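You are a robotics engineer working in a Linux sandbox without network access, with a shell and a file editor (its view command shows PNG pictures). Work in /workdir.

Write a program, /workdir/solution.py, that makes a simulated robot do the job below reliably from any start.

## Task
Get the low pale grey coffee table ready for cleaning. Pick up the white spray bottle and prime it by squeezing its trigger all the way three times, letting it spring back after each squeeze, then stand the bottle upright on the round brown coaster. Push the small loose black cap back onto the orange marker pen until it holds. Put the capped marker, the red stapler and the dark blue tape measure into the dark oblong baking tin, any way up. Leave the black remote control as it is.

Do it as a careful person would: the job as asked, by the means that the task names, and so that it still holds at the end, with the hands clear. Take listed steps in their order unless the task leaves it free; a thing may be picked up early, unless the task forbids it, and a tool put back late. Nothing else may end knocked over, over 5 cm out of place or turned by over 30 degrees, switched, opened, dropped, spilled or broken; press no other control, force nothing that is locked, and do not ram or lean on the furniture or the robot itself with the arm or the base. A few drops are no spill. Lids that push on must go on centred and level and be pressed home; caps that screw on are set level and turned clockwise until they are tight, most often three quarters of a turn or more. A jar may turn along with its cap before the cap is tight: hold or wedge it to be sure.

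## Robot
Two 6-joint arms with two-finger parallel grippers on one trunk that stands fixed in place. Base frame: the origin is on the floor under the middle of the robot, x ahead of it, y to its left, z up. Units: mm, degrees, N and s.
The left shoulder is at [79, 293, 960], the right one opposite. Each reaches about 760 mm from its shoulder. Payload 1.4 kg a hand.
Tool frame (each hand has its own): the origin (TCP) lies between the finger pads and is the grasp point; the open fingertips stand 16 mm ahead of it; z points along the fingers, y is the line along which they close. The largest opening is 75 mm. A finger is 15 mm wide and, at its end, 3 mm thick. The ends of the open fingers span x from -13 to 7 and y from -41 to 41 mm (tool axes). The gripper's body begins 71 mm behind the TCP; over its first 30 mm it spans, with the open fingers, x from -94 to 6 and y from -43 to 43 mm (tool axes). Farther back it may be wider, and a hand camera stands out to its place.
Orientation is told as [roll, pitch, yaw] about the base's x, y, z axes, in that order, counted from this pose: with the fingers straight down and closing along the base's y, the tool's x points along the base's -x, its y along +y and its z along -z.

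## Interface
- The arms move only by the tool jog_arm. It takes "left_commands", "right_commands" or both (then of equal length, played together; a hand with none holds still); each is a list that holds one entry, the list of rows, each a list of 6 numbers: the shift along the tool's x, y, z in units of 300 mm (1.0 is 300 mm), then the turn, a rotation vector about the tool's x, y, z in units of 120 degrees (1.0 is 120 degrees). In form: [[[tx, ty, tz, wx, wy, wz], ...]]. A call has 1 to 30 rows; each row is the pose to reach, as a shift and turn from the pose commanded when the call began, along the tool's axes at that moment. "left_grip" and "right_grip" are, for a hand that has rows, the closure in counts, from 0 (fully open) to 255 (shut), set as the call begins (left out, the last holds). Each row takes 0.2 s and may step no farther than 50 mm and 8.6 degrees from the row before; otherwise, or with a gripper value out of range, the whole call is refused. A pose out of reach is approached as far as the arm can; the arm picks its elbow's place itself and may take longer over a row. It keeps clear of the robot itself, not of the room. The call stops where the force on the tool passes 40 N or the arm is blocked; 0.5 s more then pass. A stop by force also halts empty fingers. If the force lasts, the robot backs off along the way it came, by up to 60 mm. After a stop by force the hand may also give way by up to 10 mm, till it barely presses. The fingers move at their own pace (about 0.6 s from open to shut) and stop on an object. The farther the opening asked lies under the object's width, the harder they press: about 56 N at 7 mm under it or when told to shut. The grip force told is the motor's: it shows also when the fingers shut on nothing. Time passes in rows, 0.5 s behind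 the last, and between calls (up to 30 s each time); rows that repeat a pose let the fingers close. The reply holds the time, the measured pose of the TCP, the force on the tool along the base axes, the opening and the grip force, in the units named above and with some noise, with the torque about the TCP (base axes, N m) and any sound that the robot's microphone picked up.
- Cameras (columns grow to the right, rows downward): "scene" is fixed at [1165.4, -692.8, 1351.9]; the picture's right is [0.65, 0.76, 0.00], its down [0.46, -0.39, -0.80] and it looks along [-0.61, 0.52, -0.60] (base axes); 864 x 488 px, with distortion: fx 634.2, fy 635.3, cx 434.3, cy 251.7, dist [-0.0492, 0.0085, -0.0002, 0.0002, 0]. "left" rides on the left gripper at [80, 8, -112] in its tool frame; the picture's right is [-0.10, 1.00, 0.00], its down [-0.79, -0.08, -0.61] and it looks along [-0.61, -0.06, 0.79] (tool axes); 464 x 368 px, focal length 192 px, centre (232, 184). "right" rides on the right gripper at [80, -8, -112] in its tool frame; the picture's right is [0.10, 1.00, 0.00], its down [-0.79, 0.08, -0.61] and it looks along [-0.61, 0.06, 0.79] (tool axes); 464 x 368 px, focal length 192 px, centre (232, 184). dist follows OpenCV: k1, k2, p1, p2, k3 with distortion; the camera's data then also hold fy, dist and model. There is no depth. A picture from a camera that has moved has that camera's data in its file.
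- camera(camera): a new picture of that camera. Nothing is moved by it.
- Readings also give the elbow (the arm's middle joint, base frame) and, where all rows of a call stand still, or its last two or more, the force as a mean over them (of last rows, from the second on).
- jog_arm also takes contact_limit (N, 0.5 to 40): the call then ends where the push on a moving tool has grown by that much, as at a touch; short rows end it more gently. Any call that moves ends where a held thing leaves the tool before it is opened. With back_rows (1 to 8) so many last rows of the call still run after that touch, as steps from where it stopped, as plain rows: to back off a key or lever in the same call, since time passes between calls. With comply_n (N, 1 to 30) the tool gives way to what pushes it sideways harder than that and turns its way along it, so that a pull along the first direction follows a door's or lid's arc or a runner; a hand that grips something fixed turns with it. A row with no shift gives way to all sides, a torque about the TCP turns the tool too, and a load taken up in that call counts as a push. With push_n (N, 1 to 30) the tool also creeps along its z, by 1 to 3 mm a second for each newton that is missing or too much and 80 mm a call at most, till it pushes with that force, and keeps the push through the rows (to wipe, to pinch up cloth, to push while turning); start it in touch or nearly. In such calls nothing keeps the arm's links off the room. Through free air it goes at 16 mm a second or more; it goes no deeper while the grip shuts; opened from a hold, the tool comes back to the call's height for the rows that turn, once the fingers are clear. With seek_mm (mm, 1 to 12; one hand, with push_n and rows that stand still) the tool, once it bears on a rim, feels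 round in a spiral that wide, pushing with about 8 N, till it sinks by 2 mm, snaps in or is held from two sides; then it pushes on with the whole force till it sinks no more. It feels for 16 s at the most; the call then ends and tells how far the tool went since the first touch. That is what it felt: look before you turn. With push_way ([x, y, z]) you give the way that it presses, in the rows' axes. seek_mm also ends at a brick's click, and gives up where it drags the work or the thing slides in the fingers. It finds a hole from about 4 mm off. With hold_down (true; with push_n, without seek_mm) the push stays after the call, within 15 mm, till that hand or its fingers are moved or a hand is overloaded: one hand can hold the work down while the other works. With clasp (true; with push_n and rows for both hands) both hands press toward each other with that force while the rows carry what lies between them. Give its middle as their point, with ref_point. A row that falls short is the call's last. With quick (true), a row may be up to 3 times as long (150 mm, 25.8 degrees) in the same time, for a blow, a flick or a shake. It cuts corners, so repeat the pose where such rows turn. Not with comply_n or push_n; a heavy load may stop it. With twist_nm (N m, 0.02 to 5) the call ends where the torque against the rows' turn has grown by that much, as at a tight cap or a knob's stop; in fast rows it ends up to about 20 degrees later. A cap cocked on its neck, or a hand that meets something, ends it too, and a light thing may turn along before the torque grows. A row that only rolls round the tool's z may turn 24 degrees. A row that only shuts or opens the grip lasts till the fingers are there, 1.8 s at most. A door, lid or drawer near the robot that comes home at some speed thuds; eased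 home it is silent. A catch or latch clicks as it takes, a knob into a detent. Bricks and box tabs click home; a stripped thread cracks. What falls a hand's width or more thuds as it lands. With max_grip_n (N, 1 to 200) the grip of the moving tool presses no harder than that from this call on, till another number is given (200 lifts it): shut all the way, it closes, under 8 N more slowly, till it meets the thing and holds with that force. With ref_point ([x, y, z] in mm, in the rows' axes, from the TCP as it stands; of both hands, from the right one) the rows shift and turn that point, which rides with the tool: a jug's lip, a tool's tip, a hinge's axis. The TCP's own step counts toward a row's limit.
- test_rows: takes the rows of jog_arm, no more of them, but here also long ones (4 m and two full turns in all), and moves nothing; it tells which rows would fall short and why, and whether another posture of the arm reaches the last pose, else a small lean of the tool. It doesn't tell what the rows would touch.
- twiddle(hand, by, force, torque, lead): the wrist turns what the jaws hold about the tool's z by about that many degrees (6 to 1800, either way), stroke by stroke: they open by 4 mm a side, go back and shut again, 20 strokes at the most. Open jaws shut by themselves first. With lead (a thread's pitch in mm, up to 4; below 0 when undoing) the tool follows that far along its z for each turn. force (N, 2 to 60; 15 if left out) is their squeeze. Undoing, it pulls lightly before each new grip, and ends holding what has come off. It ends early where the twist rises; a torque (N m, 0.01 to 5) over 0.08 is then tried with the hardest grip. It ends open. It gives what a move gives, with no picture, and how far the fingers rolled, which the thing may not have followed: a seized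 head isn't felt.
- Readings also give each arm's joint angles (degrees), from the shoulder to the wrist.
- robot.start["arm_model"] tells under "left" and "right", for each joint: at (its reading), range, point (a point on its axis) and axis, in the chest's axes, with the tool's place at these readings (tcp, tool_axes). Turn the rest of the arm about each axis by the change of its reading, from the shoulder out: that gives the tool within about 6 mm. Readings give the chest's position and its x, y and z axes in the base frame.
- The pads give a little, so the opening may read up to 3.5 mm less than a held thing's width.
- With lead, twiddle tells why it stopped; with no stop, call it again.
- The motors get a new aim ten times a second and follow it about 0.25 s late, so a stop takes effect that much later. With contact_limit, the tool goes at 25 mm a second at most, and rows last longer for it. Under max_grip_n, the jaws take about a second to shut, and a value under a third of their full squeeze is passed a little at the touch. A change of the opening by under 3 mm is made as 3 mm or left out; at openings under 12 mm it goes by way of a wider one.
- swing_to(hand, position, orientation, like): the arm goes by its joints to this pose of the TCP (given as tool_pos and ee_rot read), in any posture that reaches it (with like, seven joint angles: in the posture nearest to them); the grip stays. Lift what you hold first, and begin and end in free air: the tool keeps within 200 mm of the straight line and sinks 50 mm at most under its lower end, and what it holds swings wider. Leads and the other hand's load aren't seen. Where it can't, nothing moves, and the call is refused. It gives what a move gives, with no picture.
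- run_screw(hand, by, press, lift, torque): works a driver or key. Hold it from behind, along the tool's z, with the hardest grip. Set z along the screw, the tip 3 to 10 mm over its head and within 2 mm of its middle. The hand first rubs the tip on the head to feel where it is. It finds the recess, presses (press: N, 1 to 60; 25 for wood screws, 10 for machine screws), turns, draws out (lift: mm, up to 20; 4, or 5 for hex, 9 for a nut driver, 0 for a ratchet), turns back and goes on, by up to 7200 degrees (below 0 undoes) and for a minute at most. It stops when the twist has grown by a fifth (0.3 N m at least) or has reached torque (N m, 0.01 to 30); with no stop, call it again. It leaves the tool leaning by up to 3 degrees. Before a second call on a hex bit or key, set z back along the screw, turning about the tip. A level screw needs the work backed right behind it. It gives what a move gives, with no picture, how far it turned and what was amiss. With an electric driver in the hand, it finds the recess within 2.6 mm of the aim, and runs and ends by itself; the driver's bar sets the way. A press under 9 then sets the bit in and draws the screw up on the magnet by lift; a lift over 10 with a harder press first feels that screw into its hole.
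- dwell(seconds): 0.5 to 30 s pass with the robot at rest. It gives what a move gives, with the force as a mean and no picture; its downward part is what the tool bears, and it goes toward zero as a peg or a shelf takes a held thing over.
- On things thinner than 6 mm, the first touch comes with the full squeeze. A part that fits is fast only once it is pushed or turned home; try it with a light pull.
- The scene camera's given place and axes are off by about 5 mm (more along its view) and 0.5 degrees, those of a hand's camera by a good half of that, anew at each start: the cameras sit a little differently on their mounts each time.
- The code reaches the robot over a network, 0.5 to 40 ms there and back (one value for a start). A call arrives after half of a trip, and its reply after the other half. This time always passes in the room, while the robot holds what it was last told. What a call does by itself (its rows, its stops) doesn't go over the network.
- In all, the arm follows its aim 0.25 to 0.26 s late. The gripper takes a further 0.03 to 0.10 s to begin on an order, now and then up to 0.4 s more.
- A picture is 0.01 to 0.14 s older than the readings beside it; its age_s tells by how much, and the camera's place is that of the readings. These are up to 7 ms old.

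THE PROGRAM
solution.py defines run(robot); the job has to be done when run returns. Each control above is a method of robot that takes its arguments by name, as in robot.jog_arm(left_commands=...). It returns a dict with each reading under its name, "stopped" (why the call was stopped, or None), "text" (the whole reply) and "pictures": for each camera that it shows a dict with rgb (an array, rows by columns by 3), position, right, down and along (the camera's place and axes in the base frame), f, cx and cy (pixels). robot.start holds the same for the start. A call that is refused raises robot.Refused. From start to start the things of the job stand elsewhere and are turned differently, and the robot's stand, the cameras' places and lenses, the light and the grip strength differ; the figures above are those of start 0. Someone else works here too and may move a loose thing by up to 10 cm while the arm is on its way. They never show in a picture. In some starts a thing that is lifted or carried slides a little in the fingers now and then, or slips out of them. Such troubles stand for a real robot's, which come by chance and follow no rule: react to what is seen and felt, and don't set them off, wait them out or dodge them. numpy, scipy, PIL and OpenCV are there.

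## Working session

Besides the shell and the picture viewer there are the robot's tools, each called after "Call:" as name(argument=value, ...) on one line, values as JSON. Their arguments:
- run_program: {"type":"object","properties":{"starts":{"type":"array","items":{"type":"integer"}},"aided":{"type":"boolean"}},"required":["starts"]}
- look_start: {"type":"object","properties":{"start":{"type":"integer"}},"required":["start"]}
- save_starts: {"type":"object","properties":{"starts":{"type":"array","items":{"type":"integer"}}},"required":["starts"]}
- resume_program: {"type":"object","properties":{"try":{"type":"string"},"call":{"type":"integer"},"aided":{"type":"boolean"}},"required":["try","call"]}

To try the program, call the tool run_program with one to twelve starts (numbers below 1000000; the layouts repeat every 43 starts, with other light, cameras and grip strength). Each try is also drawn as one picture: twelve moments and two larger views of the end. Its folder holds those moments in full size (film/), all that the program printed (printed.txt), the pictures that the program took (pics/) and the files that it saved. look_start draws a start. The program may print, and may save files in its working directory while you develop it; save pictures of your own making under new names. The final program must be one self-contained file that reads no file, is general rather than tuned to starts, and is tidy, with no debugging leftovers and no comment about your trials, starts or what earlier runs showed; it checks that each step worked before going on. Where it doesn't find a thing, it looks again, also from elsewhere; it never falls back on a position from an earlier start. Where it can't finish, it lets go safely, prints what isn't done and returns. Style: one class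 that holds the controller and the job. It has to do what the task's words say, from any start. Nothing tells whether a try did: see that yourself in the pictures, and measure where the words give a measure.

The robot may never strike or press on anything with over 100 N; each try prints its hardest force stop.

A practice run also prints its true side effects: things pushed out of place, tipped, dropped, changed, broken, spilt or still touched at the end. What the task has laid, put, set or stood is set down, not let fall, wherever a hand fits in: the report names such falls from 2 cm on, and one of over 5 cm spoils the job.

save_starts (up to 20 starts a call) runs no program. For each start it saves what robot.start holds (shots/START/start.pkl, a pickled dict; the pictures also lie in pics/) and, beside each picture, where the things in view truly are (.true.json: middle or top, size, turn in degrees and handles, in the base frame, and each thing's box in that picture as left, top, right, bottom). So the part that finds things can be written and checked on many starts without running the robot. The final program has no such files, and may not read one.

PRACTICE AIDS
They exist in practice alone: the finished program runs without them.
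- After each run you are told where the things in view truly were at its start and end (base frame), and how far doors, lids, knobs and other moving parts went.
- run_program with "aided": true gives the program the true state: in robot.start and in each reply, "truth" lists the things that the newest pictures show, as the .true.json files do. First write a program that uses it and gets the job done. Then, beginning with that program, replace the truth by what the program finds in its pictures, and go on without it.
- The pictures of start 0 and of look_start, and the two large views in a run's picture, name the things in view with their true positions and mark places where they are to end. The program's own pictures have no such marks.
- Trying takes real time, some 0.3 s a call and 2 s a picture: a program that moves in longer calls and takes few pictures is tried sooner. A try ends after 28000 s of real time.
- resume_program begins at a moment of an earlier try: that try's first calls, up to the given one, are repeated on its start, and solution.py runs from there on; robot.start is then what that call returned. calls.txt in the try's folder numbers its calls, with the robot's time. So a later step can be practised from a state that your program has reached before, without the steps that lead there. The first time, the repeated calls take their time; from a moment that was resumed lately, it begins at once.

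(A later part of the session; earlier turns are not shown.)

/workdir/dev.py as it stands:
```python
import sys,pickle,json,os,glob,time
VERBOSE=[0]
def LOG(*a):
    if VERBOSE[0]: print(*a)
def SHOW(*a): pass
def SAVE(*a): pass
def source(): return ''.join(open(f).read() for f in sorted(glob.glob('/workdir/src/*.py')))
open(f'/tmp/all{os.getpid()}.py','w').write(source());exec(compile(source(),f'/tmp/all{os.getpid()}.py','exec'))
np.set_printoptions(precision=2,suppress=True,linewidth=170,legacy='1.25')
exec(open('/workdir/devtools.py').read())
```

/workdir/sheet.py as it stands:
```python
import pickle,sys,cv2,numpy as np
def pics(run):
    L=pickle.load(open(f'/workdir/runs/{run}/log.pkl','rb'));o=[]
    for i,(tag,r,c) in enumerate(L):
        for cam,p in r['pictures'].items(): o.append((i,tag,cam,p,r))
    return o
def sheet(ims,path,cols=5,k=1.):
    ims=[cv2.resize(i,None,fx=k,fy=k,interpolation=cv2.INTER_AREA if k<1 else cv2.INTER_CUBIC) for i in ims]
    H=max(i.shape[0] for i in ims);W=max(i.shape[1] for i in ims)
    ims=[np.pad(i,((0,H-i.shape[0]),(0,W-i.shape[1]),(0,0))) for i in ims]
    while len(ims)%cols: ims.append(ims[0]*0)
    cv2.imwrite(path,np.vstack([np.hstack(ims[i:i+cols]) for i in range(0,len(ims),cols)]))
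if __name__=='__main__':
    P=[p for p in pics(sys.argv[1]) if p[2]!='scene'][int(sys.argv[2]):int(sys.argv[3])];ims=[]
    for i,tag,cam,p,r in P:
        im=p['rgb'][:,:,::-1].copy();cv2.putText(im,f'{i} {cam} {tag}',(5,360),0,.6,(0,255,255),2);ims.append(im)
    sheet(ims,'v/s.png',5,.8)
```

```bash
cd /workdir && cat src/k_job* src/j_tin* && cat off.py t_job.py && cat t_park.py && ls runs | tail -20
```

```text
    # The job.

    def withdraw(self):
        """Draws the hands back from whatever they were at."""
        if {arm.held for arm in self.arms.values()} == {"pen", "cap"}:
            aside, away = self.seating()
            if aside < 30 and away < 50:
                self.draw_cap_back(60)
        for hand, arm in sorted(self.arms.items(), key=lambda entry: entry[1].held is not None):
            tool, obstacles, load = self.tool(hand), self.obstacles(hand), self.load(hand)

            def room(pose):
                joints = self.solve(hand, pose, 3)
                return -np.inf if joints is None else min(
                    20, self.room(hand, joints, self.opening(hand), obstacles, load))

            goal = max([shift(z=way) @ tool if arm.held else tool @ shift(z=-way)
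                        for way in (0, 25, 50, 75, 100)], key=room)
            if apart(tool, goal)[0] > 1:
                arm.sag = np.zeros(6)
                self.line(hand, goal, 10)

    def look_about(self):
        """Finds out anew where things are, but for those already sought in vain."""
        self.look("scene")
        for name, thing in list(self.things.items()):
            if thing.lost and not thing.sought:
                self.find(name)

    def attempt(self, step, tries=ATTEMPTS):
        """Does a step, looking about and starting it anew after any mishap."""
        for mishaps in range(tries):
            for action in [self.withdraw, self.look_about] * (mishaps > 0) + [step]:
                try:
                    action()
                    if action is step:
                        return True
                except Exception as trouble:
                    self.troubles.append(str(trouble))
                    LOG('TROUBLE', trouble if isinstance(trouble, RuntimeError) else 'BUG ' + repr(trouble), [(f.name,f.lineno) for f in traceback.extract_tb(trouble.__traceback__)[1:]])  #DEV
        return False

    def clear_hands(self):
        self.withdraw()
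        for hand in SIDE:
            self.park(hand)

    def check_bottle(self):
        """Makes sure that the bottle still stands on the coaster."""
        self.clear_hands()
        self.look("scene")
        self.stand_bottle(ON_COASTER)

    def perform(self, step, tries):
        """Does a step; if that fails for good, it leaves the hands empty and returns False."""
        done = self.attempt(step, tries)
        if not done and not self.attempt(self.empty_hands, 4):
            self.attempt(self.sink_loads, 2)
        return done

    def run(self):
        steps = {"prime the bottle": self.prime_bottle,
                 "stand the bottle on the coaster": self.stand_bottle,
                 "cap the pen": self.cap_pen,
                 "put the marker in the tin": lambda: self.stow("marker"),
                 "put the stapler in the tin": lambda: self.stow("stapler"),
                 "put the tape measure in the tin": lambda: self.stow("tape"),
                 "leave the bottle on the coaster": self.check_bottle}
        undone = list(steps)
        if self.attempt(self.survey):
            for tries in (ATTEMPTS, ATTEMPTS // 2):
                for title in list(undone):
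                    CHECK(self, title.split()[0] + title.split()[2])  #DEV
                    if self.perform(steps[title], tries):
                        undone.remove(title)
        self.attempt(self.clear_hands)
        if self.troubles:
            print("Mishaps:", "; ".join(dict.fromkeys(self.troubles)))
        print("Not done: " + "; ".join(undone) if undone else "The job is done.")


def run(robot):
    Job(robot).run()
    # The tin.

    def packer(self, name, corner):
        """A function that finds the cost and the pose of laying a thing in the tin."""
        costs, poses = berths(name, self.rest(name), corner)
        poses, obstacles = self.pose("tin") @ poses, self.obstacles(name, *SIDE)
        free = [i for i, pose in enumerate(poses) if gap(self.solids(name, pose), obstacles, 1) > 0]
        costs, poses = costs[free], poses[free]
        return lambda hand, grip, most: self.lays(hand, grip, name, costs, poses, most, "tin")

    def packing_cost(self, name, corner):
        """What it costs to get a thing into its slot, if need be with a change of grip."""
        def purpose(*way):
            return packer(*way)[0]

        packer, rest = self.packer(name, corner), self.rest(name)
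        ways = [(grip.cost + purpose(hand, grip, 0), hand, grip) for hand in SIDE
                for grip in grips(name, rest) if grip.opening == min(grip.width + 28, 75)]
        easiest = cheapest(ways, lambda *way: purpose(*way, 20) - purpose(*way, 0), 24, 3)[0]
        if name not in self.things or easiest == np.inf:
            return easiest
        holder = self.things[name].holder
        direct = (purpose(holder, self.hold(holder), 20) if holder
                  else self.taker(name, rest, purpose)(self.pose(name), 0)[0])
        return np.clip(direct, easiest, easiest + 3)

    def choose_corner(self, name):
        """The mirror image of the slots that suits the hands; None if a thing can't go there."""
        names = [other for other in SLOTS if other not in self.packed]
        corners = list(itertools.product((1, -1), repeat=2))
        costs = np.array([[self.packing_cost(other, corner) for other in names]
                          for corner in corners])
        LOG('corners', np.round(costs,1).tolist())  #DEV
        best = np.minimum(costs, 30).sum(axis=1).argmin()
        return corners[best] if costs[best, names.index(name)] < np.inf else None

    def is_over_tin(self, name):
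        x, y = (inverse(self.pose("tin")) @ self.pose(name))[:2, 3]
        return abs(x) < 112 and abs(y) < 54

    def stow(self, name):
        if name in self.packed:
            return
        if name == "marker" and "pen" in self.things:
            raise RuntimeError("the pen has no cap on")
        self.locate("tin")
        try:
            self.locate(name)
        except RuntimeError:
            # What fell over the tin and shows nowhere else lies in it.
            if name not in self.things or not self.is_over_tin(name):
                raise
        if self.things[name].holder or not self.is_over_tin(name):
            in_vain = f"no good way to hold the {name}" in self.troubles
            corner = None if in_vain else self.choose_corner(name)
            packer = self.packer(name, corner)
            hand = self.fetch(name, lambda *way: packer(*way)[0])
            cost, pose = self.packer(name, corner)(hand, self.hold(hand), 60)
            if cost == np.inf:
                raise RuntimeError("the tin is out of reach")
            self.lay(hand, inverse(self.pose("tin")) @ pose, "tin")
            self.look(hand)
        if not self.is_over_tin(name):
            raise RuntimeError(f"the {name} isn't in the tin")
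        self.packed[name] = inverse(self.pose("tin")) @ self.pose(name)
        del self.things[name]

from dev import *
class Fake:
    Refused=KeyError
    def __init__(s,n): s.start=pickle.load(open(f'/workdir/shots/{n}/start.pkl','rb'))
def setjoints(j,hand,q):
    s=-SIDE[hand];j.reply=dict(j.reply);j.reply[hand+'_joint angles']=[s*q[0],q[1],0,q[2],q[3],s*q[4]+90,s*q[5]]
def world(n):
    j=Job(Fake(n));T=true_poses(n)
    for k,p in T.items(): j.register(k,settled(k,p),on_table(k,p,1,1))
    for h in SIDE: setjoints(j,h,parked(h))
    j.field=ConvexHull([p[:2,3] for p in T.values()]).equations
    return j
def load(run,n):
    st,cam,raw=pickle.load(open(glob.glob(f'/workdir/runs/{run}*')[0]+'/ov/%03d.pkl'%n,'rb'));raw['rgb']=cv2.imdecode(raw['rgb'],1)
    j=Job.__new__(Job);j.__dict__.update(st);v=make_view(cam,raw);v.raw=raw;return j,v
def shots(run):
    d=glob.glob(f'/workdir/runs/{run}*')[0];S=[]
    for r,c,raw in pickle.load(open(d+'/shots.pkl','rb')):
        v=make_view(c['camera'],raw);v.raw=raw;S.append((r,v))
    n=int(d.split('start')[-1]);return n,Job(Fake(n)),S
from sheet import sheet
def rest_at(j,h,aim):
    a=j.arms[h];q=aim
    for _ in range(3):
        L=j.links(h,q);b=yielding(L,carry(L[6],carry(j.things[a.held].pose,80*Z*(a.held=='bottle'))),WEIGHTS.get(a.held,0)*Z) if a.held and a.way.any() else 0
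        q=aim-friction(L)*a.way-b
    return q
class Halt(BaseException): pass
class Dry:
    """follows commands exactly; stops at a picture"""
    Refused=KeyError;n=0
    def __init__(s,j): s.j=j
    def test_rows(s,**k): return {'text':''}
    def camera(s,**k): raise Halt
    def dwell(s,**k): return s.j.reply
    def swing_to(s,**k): return s.j.reply
    def jog_arm(s,**k):
        j=s.j;old=j.reply
        for h in SIDE:
            if h+'_commands' in k:
                r=np.array(k[h+'_commands'][0][-1]);P=j.arms[h].command@from_twist(np.r_[r[3:]*120,r[:3]*300]);setjoints(j,h,rest_at(j,h,joints_for(h,P)))
            if h+'_grip' in k: j.reply=dict(j.reply);j.reply[h+'_width']=max(75*(1-k[h+'_grip']/255),j.arms[h].width if j.arms[h].held else 0)
        new=dict(j.reply,stopped=None,text='');j.reply=old;return new
def dry(run,n):
    if isinstance(n,str): j=Job.__new__(Job);j.__dict__.update(pickle.load(open(glob.glob(f'/workdir/runs/{run}*')[0]+f'/{n}.state','rb')))
    else: j,v=load(run,n);j.study(v)
    j.robot=Dry(j);return j
def explain(j,hand,q):
    L=j.links(hand,q);arm=arm_shape(L,j.opening(hand))[1:]+placed(L[6],j.load(hand))
    o={'trunk':TRUNK,'arm':arm_shape(j.links(OTHER[hand]),j.opening(OTHER[hand]))}|{n:j.solids(n) for n,t in j.things.items() if t.holder!=hand}
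    return {k:round(gap(arm,p)) for k,p in o.items() if gap(arm,p)<60},'low',round(lowest(arm)-TABLE),'leeway',round(j.leeway({hand:q}))
def spy():
    old=Job.route
    def route(s,hand,goal,m,level):
        r=old(s,hand,goal,m,level)
        if not r and m<15 and level: LOG('NOLEVEL')
        if not r and m<15 and not level: LOG("NOPATH",hand,s.joints(hand).round(),explain(s,hand,s.joints(hand)),goal.round(),explain(s,hand,goal))
        return r
    Job.route=route
from off import *
import sys,multiprocessing,io,contextlib
spy();G=Job.route.__closure__[0].cell_contents.__globals__
def one(a):
    n,seed=a;L=[];G['LOG']=globals()['LOG']=lambda *a:L.append(a);sys.modules['off'].LOG=G['LOG'];G['CHECK']=lambda *a:0;G['traceback']=__import__('traceback')
    j=world(n);r=np.random.default_rng(seed*100+n)
    j.error[j.slot['trunk']]=r.normal(0,[.3,.4,1.5,7,7,3])+[0,-1.2,0,0,0,-5]
    for h in SIDE: j.error[j.slot[h,'offset']]=r.normal(0,[1.8,.7,1,2.3,1.6,2.8]);j.arms[h].command=tool_at(h,parked(h));j.arms[h].adrift=False
    j.robot=d=Dry(j);d.w=50;j.reply=dict(j.reply,text='',stopped=None)
    j.look=lambda c,p=():set(j.things);j.check_load=lambda h:0;j.sight_tip=lambda c:True;y0=j.pose('pen')[1,3];fl=n in(3,13,32);j.field=ConvexHull([*(j.pose(k)[:2,3] for k in j.things),*box((360 if fl else j.pose('pen')[0,3]-130,560),(max(y0-230,-310),310),(0,))[:,:2]]).equations;j.survey=lambda:0
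    take,sg=j.take,j.set_grip
    def take2(name,hand,grip): d.w=grip.width;take(name,hand,grip);d.w=50
    def sg2(hand,o,*a): sg(hand,o if o else d.w)
    j.take,j.set_grip=take2,sg2
    def ph(a,b): j.line(b,j.in_line(0,j.tool(b)));return True
    j.press_home=ph
    if PRE: PRE(j,r)
    t=time.time()
    with contextlib.redirect_stdout(io.StringIO()) as o: j.run()
    tk=' '.join(l[1][:3]+l[2][0].upper() for l in L if l[0]=='take');tr=list(dict.fromkeys(str(l[1])+'@'+'>'.join(f for f,_ in l[2][-4:]) for l in L if l[0]=='TROUBLE'))
    np_=[l for l in L if l[0]=='NOPATH'][:1]
    return f"{n:2d} {time.time()-t:3.0f}s {tk} {'' if 'is done' in o.getvalue() else o.getvalue().splitlines()[-1][:90]} {tr[:3] or ''} {np_ or ''}"
PRE=None
if __name__=='__main__':
    os.chdir('/tmp');seed=int(sys.argv[1]);ns=list(map(int,sys.argv[2:])) or range(30)
    with multiprocessing.Pool(2) as p:
        for s in p.imap(one,[(n,seed) for n in ns]): print(s,flush=True)
from off import *
import json
D={}
for d in sorted(glob.glob('runs/0[2345]*_start*')):
    n=int(d.split('start')[-1]);fs=sorted(glob.glob(d+'/pics/*scene.json'))
    if fs: D[n]=json.load(open(fs[0]))
for d in glob.glob('shots/*'):
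    fs=[f for f in sorted(glob.glob(d+'/pics/*scene.json'))]
    if fs: D[int(d.split('/')[1])]=json.load(open(fs[0]))
pickle.dump(D,open('v/cams.pkl','wb'))
print(len(D))
for L in range(43):
    print(L,[tuple(int(x) for x in np.round(D[n]['position'],-1)) for n in sorted(D) if n%43==L])
058_start899
058_start900
058_start901
058_start903
058_start904
058_start905
058_start906
058_start929
059_start907
059_start908
059_start909
059_start910
059_start911
059_start912
059_start913
059_start914
059_start915
059_start916
059_start917
059_start918
```

```bash
cd /workdir && ./lg.sh 059_start907 "TROUBLE|outcome|take|STOP|CHECK" | cut -c1-220 | head -60; cat runs/059_start907/printed.txt | tail -5; cat lg.sh ends2.py; ls runs/059_start907 runs/059_start907/pics | head -40
```

```text
  34.8 outcome 57 8
  34.8 CHECKPOINT primebottle call 41
  78.6 take bottle left off [-0.07  0.16 -0.17  2.31 -0.17 -0.76] grip [ 73.  73. -67.   2.   0. 187.]
  81.5 TROUBLE the fingers missed the bottle [('prime_bottle', 2031), ('fetch', 1926), ('ready', 1903), ('relay', 1885), ('take', 1799), ('grasp', 1791)]
 106.0 take bottle left off [-0.83  0.5   0.19  0.81  5.62  0.85] grip [ 61.  80. -56.   2.   0. 194.]
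 108.2 TROUBLE the fingers missed the bottle [('prime_bottle', 2031), ('fetch', 1926), ('ready', 1903), ('relay', 1885), ('take', 1799), ('grasp', 1791)]
 124.7 TROUBLE the hand has no room [('prime_bottle', 2031), ('fetch', 1926), ('take', 1799), ('grasp', 1775), ('check_way', 1743)]
 148.6 take bottle left off [0.17 0.27 0.01 1.62 0.13 0.27] grip [ 79.  79. -62.   2.   9. 189.]
 151.2 TROUBLE the fingers missed the bottle [('prime_bottle', 2031), ('fetch', 1926), ('ready', 1903), ('relay', 1885), ('take', 1799), ('grasp', 1791)]
 169.7 take bottle left off [-0.44  0.21  0.39  1.73  4.9   0.61] grip [ 61.  80. -56.   2.   0. 187.]
 171.9 TROUBLE the fingers missed the bottle [('prime_bottle', 2031), ('fetch', 1926), ('ready', 1903), ('relay', 1885), ('take', 1799), ('grasp', 1791)]
 191.0 TROUBLE the hand has no room [('prime_bottle', 2031), ('fetch', 1926), ('take', 1799), ('grasp', 1775), ('check_way', 1743)]
 213.9 take bottle left off [-0.1   0.06 -0.03  0.25 -0.4   0.38] grip [ 73.  73. -67.   2.   0. 187.]
 216.6 TROUBLE the fingers missed the bottle [('prime_bottle', 2031), ('fetch', 1926), ('ready', 1903), ('relay', 1885), ('take', 1799), ('grasp', 1791)]
 233.6 take bottle left off [-0.    0.2  -0.01 -0.45 -0.62  0.31] grip [ 79.  79. -62.   2.   9. 189.]
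 236.2 TROUBLE the fingers missed the bottle [('prime_bottle', 2031), ('fetch', 1926), ('ready', 1903), ('relay', 1885), ('take', 1799), ('grasp', 1791)]
 256.9 take bottle left off [-1.02  0.91  0.76  4.53  7.27  1.62] grip [ 61.  80. -56.   2.   0. 187.]
 256.9 TROUBLE the fingers didn't get round the bottle [('prime_bottle', 2031), ('fetch', 1926), ('ready', 1903), ('relay', 1885), ('take', 1799), ('grasp', 1784)]
 275.8 take bottle left off [ 0.05 -0.1   0.04 -1.87  0.67  1.03] grip [ 73.  73. -67.   2.   9. 195.]
 278.8 TROUBLE the fingers missed the bottle [('prime_bottle', 2031), ('fetch', 1926), ('ready', 1903), ('relay', 1885), ('take', 1799), ('grasp', 1791)]
 278.8 CHECKPOINT standbottle call 222
 294.0 TROUBLE the arm met something [('stand_bottle', 2062), ('fetch', 1926), ('take', 1799), ('grasp', 1776), ('glide', 1268)]
 299.0 TROUBLE the hand has no room [('stand_bottle', 2062), ('fetch', 1926), ('take', 1799), ('grasp', 1775), ('check_way', 1743)]
 309.2 take bottle left off [-0.03 -0.09 -0.07 -0.84 -0.46  0.12] grip [ 84.  65. -77.   4.   9. 188.]
 311.9 TROUBLE the fingers missed the bottle [('stand_bottle', 2062), ('fetch', 1926), ('take', 1799), ('grasp', 1791)]
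 322.9 take bottle left off [ 0.1   0.13 -0.13 -0.07 -1.28 -0.42] grip [ 79.  79. -62.   2.   9. 189.]
 325.5 TROUBLE the fingers missed the bottle [('stand_bottle', 2062), ('fetch', 1926), ('take', 1799), ('grasp', 1791)]
 337.5 take bottle left off [-0.8   0.11  0.01  0.25  6.39  1.05] grip [ 61.  80. -56.   2.   0. 194.]
 340.1 TROUBLE the fingers missed the bottle [('stand_bottle', 2062), ('fetch', 1926), ('take', 1799), ('grasp', 1791)]
 352.7 take bottle left off [ 0.13 -0.44 -0.22 -1.19 -0.89  0.31] grip [ 79.  79. -62.   2.   9. 189.]
 355.3 TROUBLE the fingers missed the bottle [('stand_bottle', 2062), ('fetch', 1926), ('take', 1799), ('grasp', 1791)]
 366.2 take bottle left off [-0.67 -0.13 -0.19 -0.84  3.24  2.84] grip [ 61.  80. -56.   2.   0. 194.]
 368.7 TROUBLE the fingers missed the bottle [('stand_bottle', 2062), ('fetch', 1926), ('take', 1799), ('grasp', 1791)]
 388.6 take bottle left off [ 0.35  0.31 -0.91  5.67 -3.22  1.17] grip [-142.    0.  111.   14.    0.  252.]
 388.6 TROUBLE the fingers didn't get round the bottle [('stand_bottle', 2062), ('fetch', 1926), ('take', 1799), ('grasp', 1784)]
 393.4 TROUBLE the hand has no room [('stand_bottle', 2062), ('fetch', 1926), ('take', 1799), ('grasp', 1775), ('check_way', 1743)]
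 404.4 take bottle left off [-0.3  -0.17 -0.03  1.02  0.55 -0.15] grip [ 84.  65. -77.   4.   9. 188.]
 407.0 TROUBLE the fingers missed the bottle [('stand_bottle', 2062), ('fetch', 1926), ('take', 1799), ('grasp', 1791)]
 407.0 CHECKPOINT cappen call 379
 425.2 TROUBLE the pen has been moved [('cap_pen', 2389), ('fetch_pen_and_cap', 2184), ('fetch', 1926), ('take', 1799), ('grasp', 1774), ('confirm', 1736)]
 434.4 take pen right off [ 0.13 -0.68  0.06 -0.34 -1.08  0.99] grip [  0.  70.   0. -12.   0. -35.]
 458.1 take cap left off [-0.19 -0.29  0.95 -0.59 -1.    4.2 ] grip [157.  65. -28.   0.   0.  10.]
 484.1 CHECKPOINT faced call 444
 489.0 TROUBLE the pen doesn't show in front of the cap [('cap_pen', 2393), ('line_up', 2303)]
 507.0 CHECKPOINT faced call 469
 541.0 CHECKPOINT putmarker call 507
 585.3 take marker left off [ 0.89  0.07 -0.09  0.84  1.76  4.87] grip [  0.  90.   0. -11.   0. -20.]
 605.1 CHECKPOINT putstapler call 556
 622.7 take stapler right off [-0.34 -0.01 -0.03 -0.24  0.98  0.  ] grip [-174.    0.   47.   25.    0.   40.]
 635.6 TROUBLE a pose is out of reach [('<lambda>', 2548), ('stow', 2476), ('lay', 1829), ('line', 1255)]
 679.6 take stapler left off [-0.05 -0.04 -0.12  0.51  0.28  1.72] grip [  0. 180.   0.   0.   0.  44.]
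 702.6 CHECKPOINT puttape call 639
 714.9 take tape left off [ 0.07 -0.14 -0.22  0.87  0.54  0.36] grip [-179.    0.   16.    0.    0.   44.]
 734.8 CHECKPOINT leavebottle call 670
 754.9 take bottle left off [-0.12  0.48  0.27  3.9   0.76 -0.4 ] grip [ 79.  79. -62.   2.   9. 189.]
 775.2 CHECKPOINT primebottle call 714
 792.8 take bottle right off [-0.19  0.21 -0.2   1.07  1.38  0.99] grip [  0. 128.   0.   0.   0. 254.]
 842.5 CHECKPOINT standbottle call 775
Mishaps: the fingers missed the bottle; the hand has no room; the fingers didn't get round the bottle; the arm met something; the pen has been moved; the pen doesn't show in front of the cap; a pose is out of reach
The job is done.
#!/bin/bash
# lg.sh run [grep pattern]
grep -vE " (match|seek) " /workdir/runs/$1*/log.txt | grep -E "${2:-.}" | cut -c1-${3:-200}
import sys,glob,cv2,numpy as np
ims=[]
for d in sorted(glob.glob(f'/workdir/runs/{sys.argv[1]}_*')):
    fs=sorted(f for f in glob.glob(d+'/pics/*.png') if 'scene' not in f)
    for k in map(int,sys.argv[2:] or [1]):
        c=cv2.imread(fs[-k]);c=np.clip(255*(c/255.)**.7,0,255).astype(np.uint8);cv2.putText(c,d.split('_')[-1]+' '+fs[-k].split('/')[-1],(5,22),0,.6,(0,255,255),2);ims.append(c)
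while len(ims)%4: ims.append(ims[0]*0)
cv2.imwrite('/workdir/v/o.jpg',np.vstack([np.hstack(ims[i:i+4]) for i in range(0,len(ims),4)]))
runs/059_start907:
calls.txt
cappen.state
drive.txt
faced.state
film
film.png
leavebottle.state
log.txt
ov
pics
primebottle.state
printed.txt
putmarker.state
putstapler.state
puttape.state
shots.pkl
solution.py
standbottle.state
votes.pkl

runs/059_start907/pics:
000_left.json
000_left.png
000_right.json
000_right.png
000_scene.json
000_scene.png
015_scene.json
015_scene.png
018_left.json
018_left.png
021_left.json
021_left.png
025_left.json
025_left.png
028_left.json
028_left.png
034_right.json
034_right.png
```

```bash
cd /workdir && cat src/c_shapes* | sed -n 1,181p; sed -n 1,119p src/a_geometry*
```

```text
# Shapes are lists of convex parts. A standing thing has its origin under its
# middle; the pen and the cap have theirs in the middle, with z toward the tip.

Part = namedtuple("Part", "colour points planes centre radius")


def solid(colour, *point_sets):
    points = np.vstack(point_sets)
    hull = ConvexHull(points)
    centre = (points.min(axis=0) + points.max(axis=0)) / 2
    return Part(colour, points[hull.vertices], np.unique(hull.equations.round(3), axis=0),
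                centre, np.linalg.norm(points - centre, axis=1).max())


def ring(z, long, wide=None, corner=None, x=0):
    """A level circle, or a rectangle with round corners, by its half sizes."""
    wide = wide or long
    corner = corner or wide
    angles = np.arange(7.5, 360, 15) * RAD
    cos, sin = np.cos(angles), np.sin(angles)
    return np.c_[x + np.sign(cos) * (long - corner) + corner * cos,
                 np.sign(sin) * (wide - corner) + corner * sin, z + 0 * cos]


def slab(half, *profile):
    """A profile in the x-z plane, drawn out to both sides."""
    return np.array([(x, y, z) for x, z in profile for y in (-half, half)], float)


def box(xs, ys, zs):
    return np.array(list(itertools.product(xs, ys, zs)), float)


def placed(pose, shape):
    """A shape carried to a pose."""
    back = inverse(pose)
    return [Part(part.colour, carry(pose, part.points), part.planes @ back,
                 carry(pose, part.centre), part.radius) for part in shape]


def parting(a, b):
    """A lower bound of the distance between two parts, by Gilbert's descent."""
    way, best = a.points.mean(axis=0) - b.points.mean(axis=0), -np.inf
    for _ in range(14):
        nearest = a.points[(a.points @ way).argmin()] - b.points[(b.points @ way).argmax()]
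        best = max(best, nearest @ way / np.sqrt(way @ way + 1e-9))
        step = nearest - way
        way = way + step * min(max(-way @ step / (step @ step + 1e-9), 0), 1)
    return best


def gap(these, those, most=60.0):
    """A lower bound of the distance between two shapes, negative where they overlap."""
    if not those:
        return most
    rough = np.linalg.norm(np.array([a.centre for a in these])[:, None]
                           - [b.centre for b in those], axis=2)
    rough -= np.add.outer([a.radius for a in these], [b.radius for b in those])
    for i, j in zip(*np.nonzero(rough < most)):
        a, b, bound = these[i], those[j], rough[i, j]
        for one, other in ((a, b), (b, a)):
            if bound < most:
                heights = (one.points @ other.planes[:, :3].T).min(axis=0) + other.planes[:, 3]
                bound = max(bound, heights.max())
        if -25 < bound < min(most, 14):
            bound = max(bound, parting(a, b))
        most = min(most, bound)
    return most


TABLE = 452
SHAPES = {
    "tin": [solid("dark", ring(0, 104.6, 44.7, 6), ring(67.5, 119.1, 58.6, 12)),
            solid("dark", ring(67.5, 125, 65.2, 17.6), ring(69.5, 125, 65.2, 17.6))],
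    "coaster": [solid("brown", ring(0, 48), ring(6, 48))],
    "bottle": [
        solid("teal", ring(208.7, 16.1, x=2), ring(226, 16.1, x=2)),
        solid("teal", ring(226, 10.3, x=2), ring(239, 10.3, x=2)),
        solid("teal", box((-55.5, -44.1), (-7.4, 7.4), (252.3, 266.9))),
        solid("teal", slab(6.4, (-37.7, 247), (-30.5, 245), (-44.1, 220.9), (-38.2, 220.9))),
        solid("teal", slab(6.4, (-44.1, 220.9), (-38.2, 220.9), (-41.4, 201.3), (-37.1, 201.3))),
        solid(None, slab(12.5, (-43, 249), (-43, 270), (24, 268), (34, 260), (38, 246),
                         (16, 238), (-10, 240))),
        solid(None, slab(12.5, (16, 238), (38, 246), (42, 232), (37, 226))),
        solid(None, ring(178, 13, x=2), ring(207, 13, x=2)),
        solid(None, ring(0, 54, 29, x=2), ring(100, 54, 29, x=2), ring(130, 41, 25, x=2),
              ring(178, 14, x=2))],
    "stapler": [
        solid("dark", ring(0, 74.3, 18.5, 11.9), ring(6.6, 74.3, 18.5, 11.9)),
        solid("red", slab(15.7, (-70.6, 46.1), (-70.2, 51), (69.4, 27.2), (69.5, 36.4)),
              slab(17.8, (-39.4, 44.2), (-39.2, 52.8), (21.1, 35.8), (19.7, 46.2)),
              slab(11.1, (-66.1, 56.4), (-30, 59), (10, 55.3), (45.4, 47.4), (65.1, 39.2))),
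        solid(None, box((36, 66), (-14, 14), (8, 28))),
        solid(None, slab(9, (-70, 32), (-70, 45), (36, 20), (36, 32)))],
    "pen": [solid("orange", ring(-61.9, 6.8), ring(41.6, 6.8)),
            solid("orange", ring(41.6, 4.85), ring(53.1, 4.85)),
            solid(None, ring(53.1, 1.8), ring(62, 1.5))],
    "tape": [solid("dark", slab(15, (-27.3, 0.6), (-35.7, 9.6), (-36.1, 32.3), (-31.1, 50.3),
                                (-18.1, 62.4), (0, 67.2), (16.6, 63.6), (28.3, 53),
                                (33.9, 30.6), (35.5, 1.3)))],
    "remote": [solid("dark", ring(1, 22.5, 85, 5), ring(17, 22.5, 85, 5))],
    "cap": [solid("dark", ring(-15.5, 7), ring(15.5, 7))],
}
MOUTH = 43.5  # where the cap's mouth sits on the pen
THICKNESS = 14  # of pen and cap
SHAPES["marker"] = [SHAPES["pen"][0], *placed(shift(z=MOUTH + 15.5), SHAPES["cap"])]
PEN_TIP = [solid("orange", ring(5, 6.8), ring(41.6, 6.8)), *SHAPES["pen"][1:],
           solid(None, ring(-61.9, 6.8), ring(5, 6.8))]
TIN_WALLS = ([solid(None, side * box((-105, 105), (43, 45), (0,)),
                    side * box((-125, 125), (57.5, 65.2), (69.5,)))
              for side in ([1, 1, 1], [1, -1, 1])]
             + [solid(None, side * box((103, 105), (-45, 45), (0,)),
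                      side * box((118, 125), (-65, 65), (69.5,)))
                for side in ([1, 1, 1], [-1, 1, 1])])
# The tin's foot fades into its shadow, so only the edge of its mouth is fitted.
EDGES = {"tin": [solid("dark", ring(69, 119, 59, 12), ring(69.5, 119, 59, 12))]}
WEIGHTS = {"bottle": 8, "stapler": 2.4, "tape": 2.2}  # N
SYMMETRY = {"tin": 180, "remote": 180, "coaster": 5}
ROUGHNESS = {"tin": 1.2, "tape": 1.0, "stapler": 0.8, "remote": 0.7, "pen": 0.25, "cap": 0.25,
             "marker": 0.25}

# The ways a thing can rest on the table, the usual one first.

UPRIGHT = shift(z=TABLE)
RESTS = {name: [UPRIGHT] for name in SHAPES}
RESTS["pen"] = RESTS["marker"] = [shift(z=TABLE + 6.8) @ turn(Y, 90)]
RESTS["cap"] = [shift(z=TABLE + 15.5), shift(z=TABLE + 7) @ turn(Y, 90)]
for _name, _half in (("bottle", 29), ("stapler", 18), ("tape", 16)):
    RESTS[_name] += [shift(z=TABLE + _half) @ turn(X, angle) for angle in (90, -90)]


def main_part(name):
    return SHAPES[name][1 if name == "stapler" else 0]


def way_of_resting(name, pose):
    return int(np.argmax([rest[2, :3] @ pose[2, :3] for rest in RESTS[name]]))


def settled(name, pose):
    """The resting pose nearest to a pose."""
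    if name == "cap" and pose[2, 2] < -0.7:
        pose = pose @ turn(X, 180)
    if name in ("pen", "cap", "marker") and abs(pose[2, 2]) < 0.7:
        pose = pose @ turn(Z, heading(-pose[2, :2]))
    rest = RESTS[name][way_of_resting(name, pose)]
    spin = pose[:3, :3] @ rest[:3, :3].T
    yaw = heading([spin[0, 0] + spin[1, 1], spin[1, 0] - spin[0, 1]])
    return shift(*pose[:2, 3]) @ turn(Z, yaw) @ rest


# The robot: parts in the axes of the link that carries them; 6 is the tool.

TRUNK = [solid(None, box((-90, 150), (-440, 440), (830, 915))),
         solid(None, box((-90, 90), (-90, 90), (0, 830)))]
ARM = {1: [solid(None, box((-42, 42), (-50, 50), (30, 305)))],
       2: [solid(None, box((-95, 0), (-42, 42), (0, 60)), box((-92, -28), (-38, 38), (275,)))],
       3: [solid(None, box((-90, 32), (-36, 36), (20, 106)))],
       6: [solid(None, ring(-190, 31, x=-44), ring(-101, 31, x=-44)),
           solid(None, box((-94, 6), (-43, 43), (-101, -63))),
           solid(None, box((-14, 80), (-14, 14), (-130, -116))),
           solid(None, slab(22, (72, -117), (88, -104), (107, -127), (92, -141)))]}
FINGER_LEVELS = [(16, -7, 7, 3), (-10, -25, 7.5, 7), (-38, -57, 8, 15.5), (-50, -94, 8, 21),
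                 (-71, -94, 8, 24)]
FINGER_RINGS = [box((back, front), (0, thick), (z,)) for z, back, front, thick in FINGER_LEVELS]
FINGER = [solid("dark", *FINGER_RINGS[:2]), solid(None, *FINGER_RINGS[1:3]),
          solid(None, *FINGER_RINGS[2:])]
MIRROR = np.diag([1.0, -1, 1, 1])


def fingers(opening):
    return (placed(shift(y=opening / 2), FINGER)
            + placed(shift(y=-opening / 2) @ MIRROR, FINGER))


def arm_shape(links, opening):
    """The parts of an arm: those behind the wrist first, the fingers last."""
    return ([part for link, parts in ARM.items() for part in placed(links[link], parts)]
            + placed(links[6], fingers(opening)))


"""Gets the coffee table ready for cleaning.

Models of the things are fitted to the cameras' pictures, and a filter learns
from these fits where the things are and how far the arms' readings are off.
Each step is planned from what was seen last, is checked, and is begun anew
after a mishap.
"""

import functools
import heapq
import itertools
from collections import namedtuple
from types import SimpleNamespace

import cv2
import numpy as np
from scipy.ndimage import maximum_filter, minimum_filter
from scipy.spatial import ConvexHull
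from scipy.spatial.transform import Rotation

# Lengths are in mm, angles in degrees. A pose is a 4 x 4 matrix; a twist is a
# small motion in a pose's own axes: rotation vector first, then shift.

X, Y, Z = np.eye(3)
RAD = np.pi / 180


def unit(v):
    return v / np.linalg.norm(v, axis=-1, keepdims=True)


def skew(v):
    return np.array([[0, -v[2], v[1]], [v[2], 0, -v[0]], [-v[1], v[0], 0.0]])


def shift(x=0.0, y=0.0, z=0.0):
    pose = np.eye(4)
    pose[:3, 3] = x, y, z
    return pose


def turn(axis, angle):
    """The pose turned about a unit axis, by one angle or by each of many."""
    k, angle = np.zeros((4, 4)), np.asarray(angle)[..., None, None] * RAD
    k[:3, :3] = skew(axis)
    return np.eye(4) + np.sin(angle) * k + (1 - np.cos(angle)) * (k @ k)


def spun(pose, angle, axis=Z):
    """A pose turned on the spot about one of the room's directions."""
    return shift(*pose[:3, 3]) @ turn(axis, angle) @ shift(*-pose[:3, 3]) @ pose


def from_twist(twist):
    angle = np.linalg.norm(twist[:3])
    return shift(*twist[3:]) @ turn(np.array(twist[:3]) / (angle or 1), angle)


def to_twist(pose):
    return np.r_[Rotation.from_matrix(pose[:3, :3]).as_rotvec() / RAD, pose[:3, 3]]


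def inverse(pose):
    back = np.eye(4)
    back[:3, :3] = pose[:3, :3].T
    back[:3, 3] = -pose[:3, 3] @ pose[:3, :3]
    return back


def carry(pose, points):
    return np.asarray(points) @ pose[:3, :3].T + pose[:3, 3]


def apart(a, b):
    """The distance and the angle between two poses."""
    cosine = (np.sum(a[:3, :3] * b[:3, :3]) - 1) / 2
    return np.linalg.norm(a[:3, 3] - b[:3, 3]), np.arccos(np.clip(cosine, -1, 1)) / RAD


def between(a, b, step):
    """The poses on the straight way from a to b, a step (mm) or less apart, a left out."""
    twist = to_twist(inverse(a) @ b)
    count = int(max(np.linalg.norm(twist[3:]), 5.5 * np.linalg.norm(twist[:3])) / step) + 1
    return [a @ from_twist(twist * (i + 1) / count) for i in range(count)]


def paced(poses, pace):
    """A path of poses cut into steps of the given length, shorter at both ends."""
    run = np.cumsum([0] + [max(distance, 5.5 * angle) + 1e-6
                           for distance, angle in map(apart, poses, poses[1:])])
    speeds = np.arange(np.ceil(run[-1] / pace) + 1)
    speeds = np.minimum(np.minimum(speeds, speeds[::-1]) + 0.5, 1)
    marks = np.interp(speeds.cumsum() * run[-1] / speeds.sum(), run, np.arange(len(run)))
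    firsts = np.minimum(marks.astype(int), len(poses) - 2)
    return [poses[i] @ from_twist(to_twist(inverse(poses[i]) @ poses[i + 1]) * (mark - i))
            for i, mark in zip(firsts, marks)]


def lever(frame, body):
    """Maps a twist of a frame to the twist of a body that rides on it."""
    seen = inverse(body) @ frame
    matrix = np.zeros((6, 6))
    matrix[:3, :3] = matrix[3:, 3:] = seen[:3, :3]
    matrix[3:, :3] = skew(seen[:3, 3]) @ seen[:3, :3] * RAD
    return matrix


def heading(v):
    return np.arctan2(v[1], v[0]) / RAD


def wrap(angle):
    return (angle + 180) % 360 - 180


def ramp(value, zero, one):
    return np.clip((value - zero) / (one - zero), 0, 1)
```

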